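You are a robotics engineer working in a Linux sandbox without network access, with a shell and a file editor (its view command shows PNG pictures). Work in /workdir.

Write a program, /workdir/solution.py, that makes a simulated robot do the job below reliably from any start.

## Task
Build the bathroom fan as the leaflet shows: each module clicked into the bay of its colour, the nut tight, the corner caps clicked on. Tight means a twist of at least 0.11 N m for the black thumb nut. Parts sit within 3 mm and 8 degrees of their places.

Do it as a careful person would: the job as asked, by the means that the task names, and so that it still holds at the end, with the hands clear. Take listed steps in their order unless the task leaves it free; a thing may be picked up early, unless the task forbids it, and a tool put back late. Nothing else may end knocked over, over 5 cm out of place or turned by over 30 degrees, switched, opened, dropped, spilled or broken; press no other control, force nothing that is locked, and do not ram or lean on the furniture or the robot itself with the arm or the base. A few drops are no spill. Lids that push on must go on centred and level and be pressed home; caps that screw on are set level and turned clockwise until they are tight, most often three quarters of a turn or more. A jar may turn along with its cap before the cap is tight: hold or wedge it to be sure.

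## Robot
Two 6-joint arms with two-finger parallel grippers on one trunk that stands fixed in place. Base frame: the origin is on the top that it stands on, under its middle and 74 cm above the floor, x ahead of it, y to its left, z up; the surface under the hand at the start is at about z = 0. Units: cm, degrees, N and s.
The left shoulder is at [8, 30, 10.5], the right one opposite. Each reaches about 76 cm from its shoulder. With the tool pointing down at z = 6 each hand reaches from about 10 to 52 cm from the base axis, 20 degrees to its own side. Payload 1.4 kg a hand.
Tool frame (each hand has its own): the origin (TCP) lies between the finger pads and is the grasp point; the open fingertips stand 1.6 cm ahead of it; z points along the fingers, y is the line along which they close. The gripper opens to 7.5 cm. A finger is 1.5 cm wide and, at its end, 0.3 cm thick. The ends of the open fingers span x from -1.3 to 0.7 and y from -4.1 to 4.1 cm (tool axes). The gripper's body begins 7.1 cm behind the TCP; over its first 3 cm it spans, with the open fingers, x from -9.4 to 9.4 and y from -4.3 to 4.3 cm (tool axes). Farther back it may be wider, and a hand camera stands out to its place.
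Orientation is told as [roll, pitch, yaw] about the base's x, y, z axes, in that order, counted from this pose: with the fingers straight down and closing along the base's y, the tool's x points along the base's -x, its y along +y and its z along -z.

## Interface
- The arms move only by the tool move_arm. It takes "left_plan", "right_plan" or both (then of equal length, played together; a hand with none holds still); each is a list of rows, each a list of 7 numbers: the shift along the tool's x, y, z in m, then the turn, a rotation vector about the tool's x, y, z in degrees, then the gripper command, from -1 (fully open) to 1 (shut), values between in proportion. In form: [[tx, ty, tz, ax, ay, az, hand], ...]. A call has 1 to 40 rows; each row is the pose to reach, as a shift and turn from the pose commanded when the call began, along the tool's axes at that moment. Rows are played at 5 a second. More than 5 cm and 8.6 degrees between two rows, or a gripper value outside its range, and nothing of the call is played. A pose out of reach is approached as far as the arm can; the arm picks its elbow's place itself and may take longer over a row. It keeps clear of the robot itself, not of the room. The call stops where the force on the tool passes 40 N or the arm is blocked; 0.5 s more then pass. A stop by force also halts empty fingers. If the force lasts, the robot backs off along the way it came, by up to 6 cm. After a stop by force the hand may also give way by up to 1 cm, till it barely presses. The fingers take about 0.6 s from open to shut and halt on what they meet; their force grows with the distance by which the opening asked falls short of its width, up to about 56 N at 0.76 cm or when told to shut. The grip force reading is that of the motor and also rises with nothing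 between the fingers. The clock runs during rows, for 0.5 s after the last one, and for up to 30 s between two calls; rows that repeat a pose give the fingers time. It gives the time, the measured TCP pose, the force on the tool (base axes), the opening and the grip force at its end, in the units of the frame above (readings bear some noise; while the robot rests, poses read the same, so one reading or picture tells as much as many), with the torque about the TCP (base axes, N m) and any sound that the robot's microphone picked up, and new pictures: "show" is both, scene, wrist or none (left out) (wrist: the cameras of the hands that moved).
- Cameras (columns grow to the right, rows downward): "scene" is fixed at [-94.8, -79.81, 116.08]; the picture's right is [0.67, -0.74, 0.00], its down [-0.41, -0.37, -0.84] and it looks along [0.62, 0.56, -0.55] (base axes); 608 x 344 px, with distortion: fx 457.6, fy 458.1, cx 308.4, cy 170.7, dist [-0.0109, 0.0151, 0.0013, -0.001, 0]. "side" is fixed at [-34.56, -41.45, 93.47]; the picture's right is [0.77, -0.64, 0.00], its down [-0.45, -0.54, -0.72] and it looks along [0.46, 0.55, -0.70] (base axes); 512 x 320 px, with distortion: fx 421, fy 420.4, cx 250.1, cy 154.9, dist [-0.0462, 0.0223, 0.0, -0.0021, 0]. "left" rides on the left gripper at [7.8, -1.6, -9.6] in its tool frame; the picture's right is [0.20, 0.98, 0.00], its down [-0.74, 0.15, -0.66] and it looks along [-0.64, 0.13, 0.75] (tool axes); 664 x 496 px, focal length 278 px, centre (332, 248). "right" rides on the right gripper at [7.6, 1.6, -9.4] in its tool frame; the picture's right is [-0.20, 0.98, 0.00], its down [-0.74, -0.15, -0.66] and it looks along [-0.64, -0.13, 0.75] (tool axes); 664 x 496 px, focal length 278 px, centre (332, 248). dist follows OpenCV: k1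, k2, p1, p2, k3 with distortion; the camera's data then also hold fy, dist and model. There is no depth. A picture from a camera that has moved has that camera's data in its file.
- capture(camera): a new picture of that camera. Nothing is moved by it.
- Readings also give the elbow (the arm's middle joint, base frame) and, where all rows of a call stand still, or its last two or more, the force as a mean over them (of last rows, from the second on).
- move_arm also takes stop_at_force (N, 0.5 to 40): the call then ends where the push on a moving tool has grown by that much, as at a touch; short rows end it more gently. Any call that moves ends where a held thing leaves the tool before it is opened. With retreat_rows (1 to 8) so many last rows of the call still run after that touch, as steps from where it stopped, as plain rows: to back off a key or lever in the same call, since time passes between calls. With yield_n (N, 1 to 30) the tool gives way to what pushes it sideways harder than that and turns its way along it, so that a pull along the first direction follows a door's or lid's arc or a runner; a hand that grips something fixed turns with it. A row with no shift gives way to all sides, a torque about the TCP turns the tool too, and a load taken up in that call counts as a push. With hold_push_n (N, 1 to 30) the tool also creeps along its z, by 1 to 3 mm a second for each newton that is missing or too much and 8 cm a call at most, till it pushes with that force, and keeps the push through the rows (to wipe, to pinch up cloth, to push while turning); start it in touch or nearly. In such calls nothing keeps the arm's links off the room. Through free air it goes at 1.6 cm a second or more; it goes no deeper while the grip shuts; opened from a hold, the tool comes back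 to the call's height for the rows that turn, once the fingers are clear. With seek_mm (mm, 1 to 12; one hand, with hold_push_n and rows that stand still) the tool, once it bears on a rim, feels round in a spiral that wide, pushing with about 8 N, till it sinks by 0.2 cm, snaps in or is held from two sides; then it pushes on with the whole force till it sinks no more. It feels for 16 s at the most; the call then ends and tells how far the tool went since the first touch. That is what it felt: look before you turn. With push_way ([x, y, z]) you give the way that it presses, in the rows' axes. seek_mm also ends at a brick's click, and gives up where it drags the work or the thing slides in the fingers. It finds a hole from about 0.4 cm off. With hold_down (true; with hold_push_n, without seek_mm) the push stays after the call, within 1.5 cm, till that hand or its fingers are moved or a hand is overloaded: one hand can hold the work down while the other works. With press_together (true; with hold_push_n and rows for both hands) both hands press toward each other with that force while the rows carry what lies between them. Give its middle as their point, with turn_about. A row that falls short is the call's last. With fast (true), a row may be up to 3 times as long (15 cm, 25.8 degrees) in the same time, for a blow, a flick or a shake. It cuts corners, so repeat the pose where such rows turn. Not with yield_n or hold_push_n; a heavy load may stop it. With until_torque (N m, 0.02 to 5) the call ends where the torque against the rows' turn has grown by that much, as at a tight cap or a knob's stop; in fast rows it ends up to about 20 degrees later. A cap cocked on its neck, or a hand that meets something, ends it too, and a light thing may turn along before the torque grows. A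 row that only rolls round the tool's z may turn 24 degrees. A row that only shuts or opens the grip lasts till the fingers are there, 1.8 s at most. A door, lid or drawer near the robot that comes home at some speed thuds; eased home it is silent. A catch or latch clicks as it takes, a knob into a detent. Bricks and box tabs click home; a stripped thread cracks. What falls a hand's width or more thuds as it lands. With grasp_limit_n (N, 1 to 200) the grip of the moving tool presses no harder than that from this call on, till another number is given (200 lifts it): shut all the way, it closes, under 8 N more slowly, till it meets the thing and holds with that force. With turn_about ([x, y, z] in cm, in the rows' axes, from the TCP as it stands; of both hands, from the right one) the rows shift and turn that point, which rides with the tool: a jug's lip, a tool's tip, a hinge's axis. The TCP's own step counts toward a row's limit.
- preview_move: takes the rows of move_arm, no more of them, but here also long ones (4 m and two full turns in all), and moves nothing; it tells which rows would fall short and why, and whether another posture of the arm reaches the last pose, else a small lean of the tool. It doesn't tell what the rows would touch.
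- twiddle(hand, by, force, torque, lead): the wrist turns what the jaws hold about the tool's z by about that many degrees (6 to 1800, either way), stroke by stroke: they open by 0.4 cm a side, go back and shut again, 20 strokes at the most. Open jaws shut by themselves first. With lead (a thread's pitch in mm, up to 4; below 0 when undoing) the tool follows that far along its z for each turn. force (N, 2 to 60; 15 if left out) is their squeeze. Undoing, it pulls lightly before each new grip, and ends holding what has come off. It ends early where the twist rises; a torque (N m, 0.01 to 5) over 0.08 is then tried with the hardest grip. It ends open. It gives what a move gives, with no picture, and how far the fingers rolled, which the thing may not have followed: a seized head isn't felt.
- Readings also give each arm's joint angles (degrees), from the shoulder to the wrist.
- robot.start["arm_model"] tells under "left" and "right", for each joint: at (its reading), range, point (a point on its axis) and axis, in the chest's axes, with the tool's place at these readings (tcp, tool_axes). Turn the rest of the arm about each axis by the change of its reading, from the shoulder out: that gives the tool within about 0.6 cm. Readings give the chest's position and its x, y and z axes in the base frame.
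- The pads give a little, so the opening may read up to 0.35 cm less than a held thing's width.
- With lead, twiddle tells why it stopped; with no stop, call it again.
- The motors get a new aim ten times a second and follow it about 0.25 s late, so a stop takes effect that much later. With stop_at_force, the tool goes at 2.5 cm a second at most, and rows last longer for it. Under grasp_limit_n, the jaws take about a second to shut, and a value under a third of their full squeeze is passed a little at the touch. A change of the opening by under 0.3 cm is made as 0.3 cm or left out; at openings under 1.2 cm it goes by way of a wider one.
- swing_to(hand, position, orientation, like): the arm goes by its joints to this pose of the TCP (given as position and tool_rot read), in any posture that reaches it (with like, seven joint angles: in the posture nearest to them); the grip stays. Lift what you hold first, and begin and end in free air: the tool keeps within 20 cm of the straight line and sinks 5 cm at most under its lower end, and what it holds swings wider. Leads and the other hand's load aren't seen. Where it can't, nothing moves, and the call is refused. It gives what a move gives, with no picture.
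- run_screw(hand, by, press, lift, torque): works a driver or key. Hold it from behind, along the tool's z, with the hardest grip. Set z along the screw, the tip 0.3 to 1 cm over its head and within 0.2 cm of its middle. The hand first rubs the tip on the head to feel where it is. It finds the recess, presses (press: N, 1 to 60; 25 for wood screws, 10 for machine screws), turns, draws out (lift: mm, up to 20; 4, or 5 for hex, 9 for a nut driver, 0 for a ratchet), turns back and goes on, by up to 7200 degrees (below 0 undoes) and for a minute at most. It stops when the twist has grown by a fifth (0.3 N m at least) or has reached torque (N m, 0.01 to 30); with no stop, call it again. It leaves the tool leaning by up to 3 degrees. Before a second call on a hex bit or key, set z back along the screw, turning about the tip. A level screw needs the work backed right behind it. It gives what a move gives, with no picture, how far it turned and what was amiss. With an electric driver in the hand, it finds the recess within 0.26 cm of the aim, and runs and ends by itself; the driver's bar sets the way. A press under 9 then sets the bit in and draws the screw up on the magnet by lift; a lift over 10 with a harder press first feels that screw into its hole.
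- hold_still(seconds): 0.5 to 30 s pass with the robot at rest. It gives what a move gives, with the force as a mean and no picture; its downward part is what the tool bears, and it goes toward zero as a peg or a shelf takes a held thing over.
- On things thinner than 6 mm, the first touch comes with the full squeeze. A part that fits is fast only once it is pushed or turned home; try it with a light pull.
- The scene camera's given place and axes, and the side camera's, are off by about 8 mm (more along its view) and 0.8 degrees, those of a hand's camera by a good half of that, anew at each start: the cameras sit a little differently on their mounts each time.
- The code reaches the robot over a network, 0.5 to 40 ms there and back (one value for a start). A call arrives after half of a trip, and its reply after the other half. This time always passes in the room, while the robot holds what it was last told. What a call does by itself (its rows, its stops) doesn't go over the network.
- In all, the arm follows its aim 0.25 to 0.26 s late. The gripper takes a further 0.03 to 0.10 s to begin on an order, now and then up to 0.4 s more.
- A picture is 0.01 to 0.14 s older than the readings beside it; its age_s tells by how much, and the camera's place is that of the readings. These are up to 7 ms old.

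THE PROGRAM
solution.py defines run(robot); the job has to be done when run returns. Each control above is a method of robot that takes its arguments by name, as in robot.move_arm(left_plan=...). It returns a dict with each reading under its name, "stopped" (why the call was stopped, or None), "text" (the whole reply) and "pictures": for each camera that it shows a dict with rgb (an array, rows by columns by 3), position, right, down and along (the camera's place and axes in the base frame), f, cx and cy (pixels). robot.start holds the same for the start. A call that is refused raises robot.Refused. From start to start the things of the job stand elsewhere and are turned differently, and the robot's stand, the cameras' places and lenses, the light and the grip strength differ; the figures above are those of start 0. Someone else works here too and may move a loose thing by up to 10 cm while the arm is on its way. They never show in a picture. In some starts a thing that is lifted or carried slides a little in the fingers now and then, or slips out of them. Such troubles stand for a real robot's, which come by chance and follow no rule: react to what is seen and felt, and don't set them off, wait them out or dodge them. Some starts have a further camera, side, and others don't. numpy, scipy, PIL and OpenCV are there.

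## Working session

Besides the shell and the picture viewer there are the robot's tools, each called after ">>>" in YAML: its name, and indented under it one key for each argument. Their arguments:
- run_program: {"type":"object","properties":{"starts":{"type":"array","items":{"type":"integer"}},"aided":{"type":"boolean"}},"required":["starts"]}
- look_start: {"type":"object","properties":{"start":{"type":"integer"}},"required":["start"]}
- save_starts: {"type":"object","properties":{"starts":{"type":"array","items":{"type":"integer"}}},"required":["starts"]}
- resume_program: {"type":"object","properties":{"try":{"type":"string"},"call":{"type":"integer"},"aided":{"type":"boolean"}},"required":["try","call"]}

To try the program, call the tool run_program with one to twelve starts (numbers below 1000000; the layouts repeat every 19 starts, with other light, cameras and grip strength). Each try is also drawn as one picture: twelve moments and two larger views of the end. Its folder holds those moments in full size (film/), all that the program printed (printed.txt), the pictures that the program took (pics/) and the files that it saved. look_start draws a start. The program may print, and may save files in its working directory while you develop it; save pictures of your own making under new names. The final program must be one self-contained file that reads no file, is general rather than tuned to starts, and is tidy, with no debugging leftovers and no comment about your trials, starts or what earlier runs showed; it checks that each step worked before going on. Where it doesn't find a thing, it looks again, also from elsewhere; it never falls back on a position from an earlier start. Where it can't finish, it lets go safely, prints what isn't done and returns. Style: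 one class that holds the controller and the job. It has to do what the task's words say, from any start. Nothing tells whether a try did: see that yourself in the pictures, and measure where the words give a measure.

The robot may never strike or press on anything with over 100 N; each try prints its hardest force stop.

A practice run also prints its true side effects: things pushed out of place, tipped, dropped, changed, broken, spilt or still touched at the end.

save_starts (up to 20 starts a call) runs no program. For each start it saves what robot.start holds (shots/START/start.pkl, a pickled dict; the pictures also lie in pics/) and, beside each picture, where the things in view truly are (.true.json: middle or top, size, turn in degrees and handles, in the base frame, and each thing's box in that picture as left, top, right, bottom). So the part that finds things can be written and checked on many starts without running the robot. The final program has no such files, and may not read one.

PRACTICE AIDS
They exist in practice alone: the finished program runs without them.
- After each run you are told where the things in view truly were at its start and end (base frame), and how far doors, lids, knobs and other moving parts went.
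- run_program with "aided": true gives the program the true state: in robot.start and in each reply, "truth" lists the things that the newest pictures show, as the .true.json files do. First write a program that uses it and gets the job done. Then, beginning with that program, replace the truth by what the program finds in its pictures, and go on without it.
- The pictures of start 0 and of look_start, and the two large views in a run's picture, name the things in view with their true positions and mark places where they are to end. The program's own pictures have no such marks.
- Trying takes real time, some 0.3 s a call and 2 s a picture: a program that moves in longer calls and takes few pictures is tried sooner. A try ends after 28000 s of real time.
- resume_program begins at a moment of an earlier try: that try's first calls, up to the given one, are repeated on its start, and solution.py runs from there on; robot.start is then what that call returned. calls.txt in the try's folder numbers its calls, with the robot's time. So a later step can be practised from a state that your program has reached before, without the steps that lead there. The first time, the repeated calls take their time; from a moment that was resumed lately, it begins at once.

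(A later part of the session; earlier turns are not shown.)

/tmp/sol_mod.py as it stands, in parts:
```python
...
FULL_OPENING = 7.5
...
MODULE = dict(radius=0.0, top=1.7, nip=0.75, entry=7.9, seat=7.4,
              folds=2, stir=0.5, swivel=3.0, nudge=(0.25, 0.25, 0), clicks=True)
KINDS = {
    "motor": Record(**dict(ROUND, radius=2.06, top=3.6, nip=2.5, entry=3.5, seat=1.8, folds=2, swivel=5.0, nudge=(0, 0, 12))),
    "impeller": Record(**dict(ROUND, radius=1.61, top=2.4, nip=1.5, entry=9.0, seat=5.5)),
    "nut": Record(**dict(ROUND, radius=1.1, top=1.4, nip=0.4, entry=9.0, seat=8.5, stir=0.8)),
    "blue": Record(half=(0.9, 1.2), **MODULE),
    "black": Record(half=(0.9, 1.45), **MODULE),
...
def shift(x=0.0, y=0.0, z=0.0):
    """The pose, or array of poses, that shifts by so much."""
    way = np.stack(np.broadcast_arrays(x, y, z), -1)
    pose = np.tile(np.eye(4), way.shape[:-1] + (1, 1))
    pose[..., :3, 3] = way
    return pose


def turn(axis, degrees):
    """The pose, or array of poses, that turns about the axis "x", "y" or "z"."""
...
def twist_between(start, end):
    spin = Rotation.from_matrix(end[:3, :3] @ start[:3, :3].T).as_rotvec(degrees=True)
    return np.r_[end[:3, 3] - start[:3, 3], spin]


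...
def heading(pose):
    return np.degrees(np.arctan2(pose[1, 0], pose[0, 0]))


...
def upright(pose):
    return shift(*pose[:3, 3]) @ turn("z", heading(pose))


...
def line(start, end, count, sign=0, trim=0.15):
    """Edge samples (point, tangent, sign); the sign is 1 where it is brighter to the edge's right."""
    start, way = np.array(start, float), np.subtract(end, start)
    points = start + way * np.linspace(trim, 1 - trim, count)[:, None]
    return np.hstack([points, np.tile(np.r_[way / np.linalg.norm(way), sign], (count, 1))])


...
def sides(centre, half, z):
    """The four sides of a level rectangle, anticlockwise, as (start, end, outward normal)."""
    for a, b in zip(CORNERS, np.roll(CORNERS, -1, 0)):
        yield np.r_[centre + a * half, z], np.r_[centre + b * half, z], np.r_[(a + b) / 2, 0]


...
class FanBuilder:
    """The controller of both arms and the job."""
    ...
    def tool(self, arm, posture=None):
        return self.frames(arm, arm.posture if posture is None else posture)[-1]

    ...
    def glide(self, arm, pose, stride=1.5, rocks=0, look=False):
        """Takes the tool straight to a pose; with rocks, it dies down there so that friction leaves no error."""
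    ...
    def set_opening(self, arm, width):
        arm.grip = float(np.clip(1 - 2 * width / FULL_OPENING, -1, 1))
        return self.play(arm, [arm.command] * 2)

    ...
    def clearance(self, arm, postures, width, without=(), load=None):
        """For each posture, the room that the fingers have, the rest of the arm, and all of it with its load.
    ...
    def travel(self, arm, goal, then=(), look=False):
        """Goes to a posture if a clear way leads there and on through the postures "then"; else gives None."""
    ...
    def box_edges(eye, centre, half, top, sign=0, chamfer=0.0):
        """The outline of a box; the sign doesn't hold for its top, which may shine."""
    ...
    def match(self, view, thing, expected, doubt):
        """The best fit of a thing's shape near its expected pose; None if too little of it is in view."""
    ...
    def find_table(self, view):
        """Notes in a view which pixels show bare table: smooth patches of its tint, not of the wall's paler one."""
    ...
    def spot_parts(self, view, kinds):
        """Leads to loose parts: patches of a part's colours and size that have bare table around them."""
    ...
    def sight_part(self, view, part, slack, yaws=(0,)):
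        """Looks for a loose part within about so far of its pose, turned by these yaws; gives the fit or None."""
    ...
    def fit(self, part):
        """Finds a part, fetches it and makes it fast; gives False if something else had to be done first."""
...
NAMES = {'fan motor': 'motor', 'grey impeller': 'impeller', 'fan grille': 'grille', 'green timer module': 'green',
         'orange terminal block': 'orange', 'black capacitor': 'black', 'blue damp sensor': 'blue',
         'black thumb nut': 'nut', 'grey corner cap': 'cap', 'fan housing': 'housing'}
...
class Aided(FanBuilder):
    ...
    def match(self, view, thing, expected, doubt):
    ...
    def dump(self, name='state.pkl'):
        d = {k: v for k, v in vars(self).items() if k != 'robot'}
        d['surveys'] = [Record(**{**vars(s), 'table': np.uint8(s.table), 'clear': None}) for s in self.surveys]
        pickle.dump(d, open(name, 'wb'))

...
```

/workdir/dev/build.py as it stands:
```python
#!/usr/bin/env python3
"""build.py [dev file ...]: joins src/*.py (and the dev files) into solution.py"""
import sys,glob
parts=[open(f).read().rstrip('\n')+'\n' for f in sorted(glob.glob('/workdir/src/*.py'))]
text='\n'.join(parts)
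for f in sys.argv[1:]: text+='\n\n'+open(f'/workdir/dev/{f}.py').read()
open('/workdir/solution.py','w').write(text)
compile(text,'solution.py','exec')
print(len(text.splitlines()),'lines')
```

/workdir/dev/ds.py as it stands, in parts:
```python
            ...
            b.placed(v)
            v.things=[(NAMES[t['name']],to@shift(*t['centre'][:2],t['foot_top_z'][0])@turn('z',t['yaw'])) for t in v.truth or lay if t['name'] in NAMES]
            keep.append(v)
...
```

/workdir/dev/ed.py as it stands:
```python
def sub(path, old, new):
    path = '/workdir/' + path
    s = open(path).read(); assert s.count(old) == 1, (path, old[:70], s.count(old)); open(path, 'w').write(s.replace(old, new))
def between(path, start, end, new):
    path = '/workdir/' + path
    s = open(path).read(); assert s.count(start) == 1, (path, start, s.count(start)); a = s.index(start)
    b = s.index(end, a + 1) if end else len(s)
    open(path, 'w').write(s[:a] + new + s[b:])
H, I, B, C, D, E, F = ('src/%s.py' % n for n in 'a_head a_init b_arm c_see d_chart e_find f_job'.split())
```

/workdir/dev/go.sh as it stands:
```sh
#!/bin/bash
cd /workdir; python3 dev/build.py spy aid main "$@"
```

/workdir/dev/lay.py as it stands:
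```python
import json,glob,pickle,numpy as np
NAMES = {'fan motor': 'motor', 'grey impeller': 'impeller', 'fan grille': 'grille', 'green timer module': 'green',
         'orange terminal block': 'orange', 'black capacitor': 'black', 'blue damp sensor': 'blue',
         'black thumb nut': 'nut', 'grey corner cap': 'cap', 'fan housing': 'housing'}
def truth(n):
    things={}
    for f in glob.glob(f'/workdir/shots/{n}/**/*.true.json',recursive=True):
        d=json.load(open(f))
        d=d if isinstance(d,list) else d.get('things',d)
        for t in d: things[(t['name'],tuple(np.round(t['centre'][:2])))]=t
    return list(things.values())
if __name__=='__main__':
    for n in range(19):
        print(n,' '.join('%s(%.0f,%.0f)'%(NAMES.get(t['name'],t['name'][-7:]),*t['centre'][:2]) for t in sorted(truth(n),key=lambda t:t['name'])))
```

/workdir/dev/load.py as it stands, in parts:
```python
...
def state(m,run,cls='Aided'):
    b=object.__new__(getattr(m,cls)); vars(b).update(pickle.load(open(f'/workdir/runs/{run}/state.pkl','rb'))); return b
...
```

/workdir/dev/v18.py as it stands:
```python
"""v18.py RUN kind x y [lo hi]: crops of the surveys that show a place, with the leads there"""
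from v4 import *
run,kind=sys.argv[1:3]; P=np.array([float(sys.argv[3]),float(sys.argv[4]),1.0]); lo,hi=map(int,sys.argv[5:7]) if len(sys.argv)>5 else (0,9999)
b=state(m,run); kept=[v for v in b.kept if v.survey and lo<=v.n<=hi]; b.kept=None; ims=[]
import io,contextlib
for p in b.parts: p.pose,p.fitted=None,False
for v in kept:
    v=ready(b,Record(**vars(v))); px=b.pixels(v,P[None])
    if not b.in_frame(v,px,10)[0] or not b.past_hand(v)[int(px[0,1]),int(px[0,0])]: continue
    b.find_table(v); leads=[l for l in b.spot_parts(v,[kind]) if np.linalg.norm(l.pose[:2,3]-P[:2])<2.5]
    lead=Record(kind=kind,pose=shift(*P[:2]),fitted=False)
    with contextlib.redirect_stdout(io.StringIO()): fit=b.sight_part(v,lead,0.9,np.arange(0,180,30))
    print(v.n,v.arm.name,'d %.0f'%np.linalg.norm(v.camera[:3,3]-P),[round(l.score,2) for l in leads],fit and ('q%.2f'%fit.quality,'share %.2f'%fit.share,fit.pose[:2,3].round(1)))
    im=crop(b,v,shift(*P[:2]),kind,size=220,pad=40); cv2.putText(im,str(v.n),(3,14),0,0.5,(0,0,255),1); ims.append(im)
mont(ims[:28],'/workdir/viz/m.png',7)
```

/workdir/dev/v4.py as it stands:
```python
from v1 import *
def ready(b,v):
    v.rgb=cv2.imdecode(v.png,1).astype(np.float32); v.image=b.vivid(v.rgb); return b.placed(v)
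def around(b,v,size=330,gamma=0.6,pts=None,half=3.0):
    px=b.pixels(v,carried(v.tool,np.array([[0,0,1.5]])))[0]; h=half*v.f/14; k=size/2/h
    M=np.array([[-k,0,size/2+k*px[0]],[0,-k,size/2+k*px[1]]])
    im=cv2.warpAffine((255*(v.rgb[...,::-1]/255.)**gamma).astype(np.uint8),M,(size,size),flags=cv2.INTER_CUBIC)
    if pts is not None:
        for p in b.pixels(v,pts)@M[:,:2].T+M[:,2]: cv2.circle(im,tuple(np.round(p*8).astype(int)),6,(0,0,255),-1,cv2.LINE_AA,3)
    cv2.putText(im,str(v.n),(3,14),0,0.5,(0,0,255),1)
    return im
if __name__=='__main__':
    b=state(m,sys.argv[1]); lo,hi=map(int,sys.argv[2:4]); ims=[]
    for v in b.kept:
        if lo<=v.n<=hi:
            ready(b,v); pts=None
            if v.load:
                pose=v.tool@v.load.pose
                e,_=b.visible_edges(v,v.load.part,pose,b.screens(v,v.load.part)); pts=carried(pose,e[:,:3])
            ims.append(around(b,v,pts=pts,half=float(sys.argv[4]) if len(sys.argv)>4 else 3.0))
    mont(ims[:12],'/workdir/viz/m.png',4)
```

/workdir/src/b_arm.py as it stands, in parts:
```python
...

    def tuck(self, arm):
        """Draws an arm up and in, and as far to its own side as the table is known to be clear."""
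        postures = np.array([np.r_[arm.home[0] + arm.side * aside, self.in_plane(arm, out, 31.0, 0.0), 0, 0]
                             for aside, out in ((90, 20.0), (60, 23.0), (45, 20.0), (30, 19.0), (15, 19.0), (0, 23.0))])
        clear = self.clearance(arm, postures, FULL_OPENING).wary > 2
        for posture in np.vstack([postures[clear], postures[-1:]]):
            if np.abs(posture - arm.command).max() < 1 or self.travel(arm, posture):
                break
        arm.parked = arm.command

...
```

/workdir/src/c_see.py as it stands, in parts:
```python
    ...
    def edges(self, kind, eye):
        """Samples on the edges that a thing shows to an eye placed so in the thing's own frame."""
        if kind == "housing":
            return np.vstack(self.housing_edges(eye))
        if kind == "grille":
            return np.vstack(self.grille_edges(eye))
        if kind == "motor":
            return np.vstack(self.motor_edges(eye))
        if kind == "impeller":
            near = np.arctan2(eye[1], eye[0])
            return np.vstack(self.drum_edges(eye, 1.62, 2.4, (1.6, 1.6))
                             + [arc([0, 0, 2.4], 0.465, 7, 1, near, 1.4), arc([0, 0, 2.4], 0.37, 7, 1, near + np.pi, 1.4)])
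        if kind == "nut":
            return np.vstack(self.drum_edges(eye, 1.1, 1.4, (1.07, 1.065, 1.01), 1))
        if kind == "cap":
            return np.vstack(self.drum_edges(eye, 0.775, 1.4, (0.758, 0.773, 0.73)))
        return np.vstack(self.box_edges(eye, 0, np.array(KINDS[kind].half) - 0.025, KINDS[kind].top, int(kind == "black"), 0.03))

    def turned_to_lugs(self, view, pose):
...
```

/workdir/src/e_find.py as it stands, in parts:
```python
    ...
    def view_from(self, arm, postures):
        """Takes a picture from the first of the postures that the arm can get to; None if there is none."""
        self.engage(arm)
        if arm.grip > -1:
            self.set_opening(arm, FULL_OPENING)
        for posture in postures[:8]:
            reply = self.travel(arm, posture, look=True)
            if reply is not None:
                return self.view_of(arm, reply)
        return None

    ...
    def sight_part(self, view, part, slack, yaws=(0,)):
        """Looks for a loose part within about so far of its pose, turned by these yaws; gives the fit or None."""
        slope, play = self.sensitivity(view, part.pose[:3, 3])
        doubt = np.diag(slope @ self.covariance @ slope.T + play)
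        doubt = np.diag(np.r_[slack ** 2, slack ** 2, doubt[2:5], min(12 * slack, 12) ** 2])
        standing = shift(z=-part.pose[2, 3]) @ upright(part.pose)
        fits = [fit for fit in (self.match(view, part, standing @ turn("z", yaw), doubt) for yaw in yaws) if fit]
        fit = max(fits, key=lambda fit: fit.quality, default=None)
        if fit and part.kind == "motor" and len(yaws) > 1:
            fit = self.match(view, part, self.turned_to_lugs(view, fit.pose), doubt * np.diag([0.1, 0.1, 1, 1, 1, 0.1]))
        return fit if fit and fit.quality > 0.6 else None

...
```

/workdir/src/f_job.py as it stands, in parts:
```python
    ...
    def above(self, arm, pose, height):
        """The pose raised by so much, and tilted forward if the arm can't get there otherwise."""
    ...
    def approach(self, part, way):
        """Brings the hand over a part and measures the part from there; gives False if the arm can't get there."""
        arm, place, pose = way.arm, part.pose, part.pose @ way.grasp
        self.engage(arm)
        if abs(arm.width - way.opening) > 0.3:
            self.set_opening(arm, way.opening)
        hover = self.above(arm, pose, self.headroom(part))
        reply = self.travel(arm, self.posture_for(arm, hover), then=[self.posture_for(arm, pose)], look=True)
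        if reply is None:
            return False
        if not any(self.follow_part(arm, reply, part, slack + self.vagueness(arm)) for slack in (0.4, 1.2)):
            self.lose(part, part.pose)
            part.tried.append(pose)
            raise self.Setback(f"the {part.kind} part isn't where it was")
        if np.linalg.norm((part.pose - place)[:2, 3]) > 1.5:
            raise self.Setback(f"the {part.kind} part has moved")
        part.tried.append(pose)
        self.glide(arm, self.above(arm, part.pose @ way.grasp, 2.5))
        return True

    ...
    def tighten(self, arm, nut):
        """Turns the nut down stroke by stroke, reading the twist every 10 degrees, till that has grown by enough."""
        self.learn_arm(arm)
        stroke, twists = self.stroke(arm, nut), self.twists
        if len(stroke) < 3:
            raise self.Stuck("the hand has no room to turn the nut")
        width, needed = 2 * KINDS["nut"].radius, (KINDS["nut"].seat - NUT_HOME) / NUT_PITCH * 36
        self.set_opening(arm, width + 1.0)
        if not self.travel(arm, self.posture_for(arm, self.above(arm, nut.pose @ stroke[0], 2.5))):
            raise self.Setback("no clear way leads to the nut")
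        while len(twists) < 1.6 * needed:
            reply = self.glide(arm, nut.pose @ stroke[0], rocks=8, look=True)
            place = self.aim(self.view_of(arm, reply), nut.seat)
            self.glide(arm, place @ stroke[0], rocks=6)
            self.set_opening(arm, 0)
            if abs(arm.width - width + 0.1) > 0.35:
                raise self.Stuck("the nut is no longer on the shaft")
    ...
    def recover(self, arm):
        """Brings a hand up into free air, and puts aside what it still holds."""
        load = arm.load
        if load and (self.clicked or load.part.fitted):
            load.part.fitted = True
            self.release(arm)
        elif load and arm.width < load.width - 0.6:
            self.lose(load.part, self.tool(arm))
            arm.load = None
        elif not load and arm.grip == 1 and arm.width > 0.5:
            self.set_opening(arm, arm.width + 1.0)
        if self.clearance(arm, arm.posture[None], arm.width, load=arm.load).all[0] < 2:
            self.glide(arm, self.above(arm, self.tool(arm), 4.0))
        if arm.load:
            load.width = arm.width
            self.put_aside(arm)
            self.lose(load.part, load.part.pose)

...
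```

View /workdir/viz/m.png

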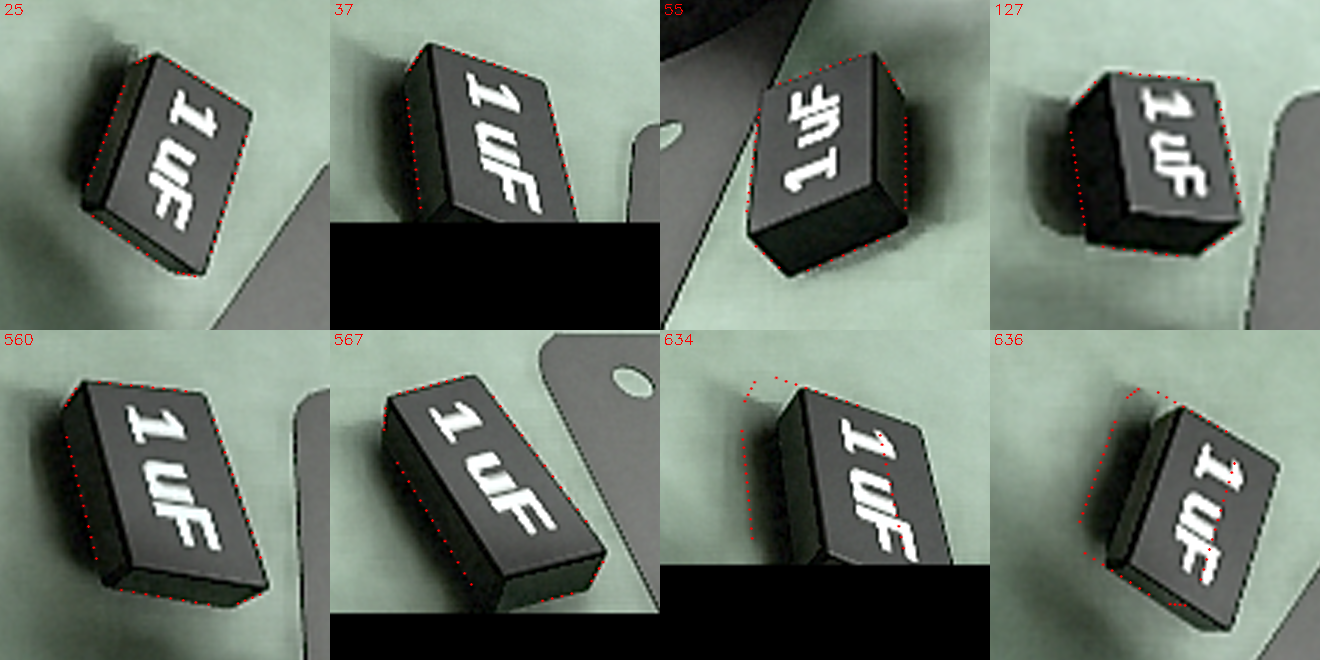

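```bash
cd /workdir/dev; cat ds.py | head -30; cat > st10.py <<'EOF'
"""st10.py kind RUNS: edge model variants for loose modules, on survey views of aided runs"""
from v4 import *
import glob,io,contextlib,collections
from multiprocessing import Pool
kind=sys.argv[1]
orig=FanBuilder.edges
def variant(name):
    def edges(self,k,eye):
        if k!=kind: return orig(self,k,eye)
        half=np.array(KINDS[k].half)-0.025; top=KINDS[k].top
        e=self.box_edges(eye,0,half,top,int(k=='black' and name in 'AC'),0.03)
        if name in 'BC':
            e+=[line(s,t,int(3*np.linalg.norm(t-s))+1) for s,t,o in sides(0,half-0.02,top) if (eye-s)@o>0.12*eye[2]]
        return np.vstack(e)
    FanBuilder.edges=edges
def work(run):
    b=state(m,run); kept=[v for v in b.kept if v.load is None and v.truth]; b.kept=None; out=[]
    for p in b.parts: p.pose,p.fitted=None,False
    h=next(t for v in kept for t in v.truth if NAMES.get(t['name'])=='housing')
    to=b.housing.pose@np.linalg.inv(shift(*h['centre'][:2])@turn('z',h['yaw']))
    for v in kept:
        if not v.survey: continue
        things=[(NAMES[t['name']],to@shift(*t['centre'][:2],t['foot_top_z'][0])@turn('z',t['yaw'])) for t in v.truth if t['name'] in NAMES]
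        v=ready(b,Record(**vars(v))); b.find_table(v)
        for lead in b.spot_parts(v,[kind]):
            dist=np.linalg.norm(v.camera[:3,3]-lead.pose[:3,3])
            if dist>36: continue
            d,k,pose=min([(np.linalg.norm(p[:2,3]-lead.pose[:2,3]),k,p) for k,p in things if p[2,3]<0.5]+[(9,'',None)],key=lambda x:x[0])
            row=[run,v.n,k if d<2.5 else '',dist,lead.score]
            for name in 'ABCD':
                variant(name)
                with contextlib.redirect_stdout(io.StringIO()): fit=b.sight_part(v,lead,0.9,np.arange(0,180,30))
                row.append((fit.quality,fit.share,np.linalg.norm(fit.pose[:2,3]-pose[:2,3]) if pose is not None else 9,abs((heading(fit.pose)-heading(pose)+90)%180-90) if pose is not None else 0) if fit else (0,0,9,90))
            out.append(row)
    return out
if __name__=='__main__':
    runs=[d.split('/')[-1] for r in sys.argv[2:] for d in sorted(glob.glob(f'/workdir/runs/{r}_start*')) if not d.endswith('136')]
    with Pool(2) as p: R=sum(p.map(work,runs,1),[])
    import pickle; pickle.dump(R,open(f'/workdir/viz/st10_{kind}.pkl','wb'))
    for i,name in enumerate('ABCD'):
        T=np.array([r[5+i] for r in R if r[2]==kind and r[5][1]>0.7]); Fq=sorted([(round(r[5+i][0],2),r[2]) for r in R if r[2]!=kind and r[5+i][1]>0.7 and r[4]>0.45])[::-1][:7]
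        print(name,len(T),'q pct',np.percentile(T[:,0],[5,15,30,50]).round(2),'yaw>5:',(T[:,3]>5).sum(),'false',Fq)
EOF
time python3 st10.py black 037 039
```

```text
"""ds.py RUNDIR...: survey views with truth -> /workdir/viz/ds/*.pkl"""
from v4 import *
import os,glob,re
from lay import NAMES,truth
os.makedirs('/workdir/viz/ds',exist_ok=True)
for run in sys.argv[1:]:
    b=state(m,run); n=int(run.split('start')[1])%19
    lay=truth(n)
    h=next(t for t in lay if t['name']=='fan housing')
    to=b.housing.pose@np.linalg.inv(shift(*h['centre'][:2])@turn('z',h['yaw']))
    first=int(re.search(r'#(\d+) ===== pick',open(f'/workdir/runs/{run}/dev.txt').read())[1])
    keep=[]
    for v in b.kept:
        if v.survey and (v.truth or v.n<=first):
            b.placed(v)
            v.things=[(NAMES[t['name']],to@shift(*t['centre'][:2],t['foot_top_z'][0])@turn('z',t['yaw'])) for t in v.truth or lay if t['name'] in NAMES]
            keep.append(v)
    b.kept=keep; b.surveys=[]
    pickle.dump(vars(b),open(f'/workdir/viz/ds/{run}.pkl','wb')); print(run,len(keep),end='; ')
A 49 q pct [0.67 0.73 0.89 0.96] yaw>5: 1 false [(np.float64(1.0), ''), (np.float64(0.88), ''), (np.float64(0.84), 'cap'), (np.float64(0.82), ''), (np.float64(0.8), ''), (np.float64(0.75), ''), (np.float64(0.73), 'nut')]
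B 49 q pct [0.76 0.86 0.91 0.95] yaw>5: 2 false [(np.float64(1.0), ''), (np.float64(0.89), ''), (np.float64(0.79), ''), (np.float64(0.73), ''), (np.float64(0.7), ''), (np.float64(0.68), ''), (np.float64(0.67), 'nut')]
C 49 q pct [0.73 0.8  0.86 0.92] yaw>5: 0 false [(np.float64(1.0), ''), (np.float64(0.89), ''), (np.float64(0.77), 'cap'), (np.float64(0.73), ''), (np.float64(0.7), ''), (np.float64(0.68), ''), (np.float64(0.67), 'cap')]
D 49 q pct [0.71 0.89 0.96 1.  ] yaw>5: 2 false [(np.float64(1.0), ''), (np.float64(0.88), ''), (np.float64(0.87), ''), (np.float64(0.82), 'cap'), (np.float64(0.82), ''), (np.float64(0.75), 'nut'), (np.float64(0.75), '')]
real	6m45.147s
user	12m11.192s
sys	0m38.368s
```

```bash
cd /workdir/dev; cat > st11.py <<'EOF'
"""st11.py RUNS: variants A and B on the close views of picking the black module"""
import sys; runs_=sys.argv[1:]; sys.argv=[sys.argv[0],'black']
from st10 import *
import re
def work2(run):
    b=state(m,run); kept={v.n:v for v in b.kept if v.load is None and not v.survey}; b.kept=None; out=[]
    for p in b.parts: p.pose,p.fitted=None,False
    L=open(f'/workdir/runs/{run}/dev.txt').read()
    for mm in re.finditer(r'#(\d+) ===== pick black .*? \[\s*(\S+)\s+([-\d.]+)\s*\] ->',L):
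        n0=int(mm[1]); lead=Record(kind='black',pose=shift(float(mm[2]),float(mm[3])),fitted=False); first=True
        for n in range(n0+1,n0+10):
            if n not in kept: continue
            v=ready(b,Record(**vars(kept[n]))); fits=[]
            for name in 'AB':
                variant(name)
                with contextlib.redirect_stdout(io.StringIO()): fits.append(b.sight_part(v,lead,0.7 if first else 0.3,np.arange(0,180,30) if first else (0,)))
            if all(fits):
                tw=twist_between(fits[0].pose,fits[1].pose); out.append((run,n,first,fits[0].quality,fits[1].quality,np.linalg.norm(tw[:3]),abs((heading(fits[0].pose)-heading(fits[1].pose)+90)%180-90)))
                lead.pose=upright(fits[1].pose); first=False
            else: out.append((run,n,first,fits[0] and fits[0].quality or 0,fits[1] and fits[1].quality or 0,0,0))
    return out
if __name__=='__main__':
    runs=[d.split('/')[-1] for r in runs_ for d in sorted(glob.glob(f'/workdir/runs/{r}_start*')) if not d.endswith('136')]
    with Pool(2) as p: R=sum(p.map(work2,runs,1),[])
    A=np.array([r[3:] for r in R]); print(len(R),'qA',np.percentile(A[:,0],[0,5,15,50]).round(2),'qB',np.percentile(A[:,1],[0,5,15,50]).round(2),'diff',np.percentile(A[:,2],[50,90,100]).round(2),'yaw',np.percentile(A[:,3],[50,90,100]).round(1))
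    for r in R:
        if r[5]>0.15 or r[6]>2 or min(r[3:5])<0.62: print(r[:3],np.round(r[3:],2))
EOF
time python3 st11.py 035 038 039
```

```text
122 qA [0.   0.71 0.76 0.93] qB [0.   0.64 0.76 0.91] diff [0.01 0.05 0.48] yaw [0.1 0.6 2. ]
('035_start101', 609, False) [0.76 0.   0.   0.  ]
('035_start108', 574, True) [0.84 0.75 0.48 0.78]
('038_start125', 503, True) [0.8  0.68 0.07 2.04]
('038_start125', 506, False) [0 0 0 0]
('038_start125', 507, False) [0 0 0 0]
('038_start125', 508, False) [0 0 0 0]
('039_start127', 460, True) [0 0 0 0]
real	0m38.678s
user	1m8.271s
sys	0m5.365s
```

```bash
cd /workdir/dev; python3 - <<'EOF'
from ed import *
sub(C,'''        return np.vstack(self.box_edges(eye, 0, np.array(KINDS[kind].half) - 0.025, KINDS[kind].top, int(kind == "black"), 0.03))
''','''        half, top = np.array(KINDS[kind.split()[0]].half) - 0.025, MODULE["top"]
        edges = self.box_edges(eye, 0, half, top, int(kind == "black"), 0.03)
        if kind == "black in shadow":
            edges += [line(start, end, int(3 * np.linalg.norm(end - start)) + 1)
                      for start, end, outward in sides(0, half - 0.02, top) if (eye - start) @ outward > 0.12 * eye[2]]
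        return np.vstack(edges)
''')
sub(E,'''        fits = [fit for fit in (self.match(view, part, standing @ turn("z", yaw), doubt) for yaw in yaws) if fit]
        fit = max(fits, key=lambda fit: fit.quality, default=None)
''','''        guises = [part, Record(kind="black in shadow", fitted=False)] if part.kind == "black" else [part]
        fits = [self.match(view, guise, standing @ turn("z", yaw), doubt) for guise in guises for yaw in yaws]
        fit = max(filter(None, fits), key=lambda fit: fit.quality, default=None)
''')
sub(B,'''    def tuck(self, arm):''','''    def make_room(self, arm, widths):
        """Lifts the hand if it is close to anything at one of these openings."""
        if min(self.clearance(arm, arm.posture[None], width, load=arm.load).all[0] for width in widths) < 1.5:
            self.glide(arm, self.above(arm, self.tool(arm), 4.0))

    def reset_opening(self, arm, width):
        """Changes the opening of an empty hand in free air."""
        if abs(arm.width - width) > 0.3:
            self.make_room(arm, np.linspace(arm.width, width, 4))
            self.set_opening(arm, width)

    def tuck(self, arm):''')
sub(F,'''        if abs(arm.width - way.opening) > 0.3:
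            self.set_opening(arm, way.opening)
''','''        self.reset_opening(arm, way.opening)
''')
sub(F,'''        if self.clearance(arm, arm.posture[None], arm.width, load=arm.load).all[0] < 2:
            self.glide(arm, self.above(arm, self.tool(arm), 4.0))
''','''        self.make_room(arm, [arm.width])
''')
sub(F,'''        self.set_opening(arm, width + 1.0)
        if not self.travel(''','''        self.reset_opening(arm, width + 1.0)
        if not self.travel(''')
sub(E,'''        if arm.grip > -1:
            self.set_opening(arm, FULL_OPENING)
''','''        self.reset_opening(arm, FULL_OPENING)
''')
EOF
python3 v18.py 039_start131 black 11.43 23.18 0 660; grep -n "def above" -A10 ../src/f_job.py
```

```text
12 left d 39 [np.float32(0.42)] ('q1.00', 'share 1.00', array([11.8, 23.2]))
16 left d 31 [] ('q1.00', 'share 0.33', array([11.7, 23. ]))
25 left d 24 [np.float32(0.6)] ('q1.00', 'share 1.00', array([11.5, 23.4]))
37 left d 24 [np.float32(0.78)] ('q0.96', 'share 0.71', array([11.7, 23.4]))
49 right d 47 [] ('q0.92', 'share 1.00', array([10.3, 24.6]))
55 left d 24 [] ('q0.98', 'share 1.00', array([11.6, 23.2]))
127 left d 33 [np.float32(0.6)] ('q0.91', 'share 1.00', array([11.7, 23.4]))
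555 right d 36 [np.float32(0.53)] ('q1.00', 'share 1.00', array([10.9, 24.6]))
560 left d 23 [np.float32(0.51)] ('q1.00', 'share 1.00', array([11.7, 23.3]))
567 left d 22 [np.float32(0.47)] ('q1.00', 'share 0.94', array([11.7, 23.3]))
589 right d 39 [np.float32(0.49)] ('q1.00', 'share 0.69', array([10.6, 24.7]))
596 left d 21 [np.float32(0.58)] ('q0.97', 'share 0.69', array([11.5, 23.1]))
603 left d 29 [] ('q1.00', 'share 1.00', array([11.5, 23.1]))
629 right d 44 [] ('q1.00', 'share 1.00', array([10.8, 24.6]))
634 left d 24 [np.float32(0.77)] ('q0.95', 'share 0.67', array([11.7, 23.3]))
636 left d 24 [np.float32(0.53)] ('q1.00', 'share 1.00', array([11.5, 23.4]))
657 left d 23 [np.float32(0.67)] ('q0.94', 'share 1.00', array([11.4, 23.2]))
109:    def above(self, arm, pose, height):
110-        """The pose raised by so much, and tilted forward if the arm can't get there otherwise."""
111-        raised = shift(z=height) @ pose
112-        sideways = turn("z", self.bearing(arm, pose[:3, 3]))[:3, 1]
113-        for tilt in range(0, 60, 2):
114-            result = twisted(raised, np.r_[0, 0, 0, -tilt * sideways])
115-            if self.leeway(arm, self.posture_for(arm, result)) > 2.5:
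116-                return result
117-        raise self.Setback("a pose is out of reach")
118-
119-    # ------------------------------------------------------------------ picking up
```

```bash
cd /workdir; for r in 127 134; do grep -B1 -A2 "Setback" runs/039_start$r/dev.txt | cut -c1-170; done; ./dev/go.sh job; python3 -c "import ast;ast.parse(open('solution.py').read())"
```

```text
#431 ===== pick blue left cost 0.4 tilt 0 w 3.4 t=795 [35.62  9.64] -> [26.57 18.88  7.4 ]
Setback: the blue part has moved
#435 blue q1.00 n47 off 0.11 -0.28 -0.01 -0.1 0.1 -0.5
#433 ===== pick blue left cost 0.4 tilt 0 w 3.4 t=798 [35.61  7.67] -> [26.57 18.88  7.4 ]
--
#457 ===== pick black left cost 0.8 tilt 0 w 3.4 t=851 [41.72 27.63] -> [26.63 31.12  7.4 ]
Setback: the black part isn't where it was
#463 survey left [-8. 16. 73. 82.  6. 45.] cam [33. 17. 26.] miss ['black']
#463 black q0.71 n36 off 0.23 -0.29 -0.01 0.0 0.0 -17.9
--
#630 ===== pick cap left cost 6.2 tilt 25 w 3.2 t=1230 [ 38.45 -14.67] -> [33.25 31.57  9.8 ]
Setback: the cap part has moved
#636 cap q0.90 n52 off 0.09 -0.11 0.10 -0.1 -0.1 0.0
#634 ===== pick cap left cost 6.9 tilt 30 w 3.2 t=1236 [ 38.85 -16.63] -> [33.25 31.57  9.8 ]
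#421 ===== pick blue left cost 6.9 tilt 22 w 0.0 t=777 [ 0.42 19.39] -> DRAG [ 2.3  -5.54  0.  ]
Setback: the blue part isn't where it was
#431 survey left [-102.  -37.  114.   81.  -13.   43.] cam [-8. 26. 29.] miss ['blue']
#431 blue q0.98 n46 off -0.08 -0.02 0.00 0.1 -0.0 43.3
2082 lines
```

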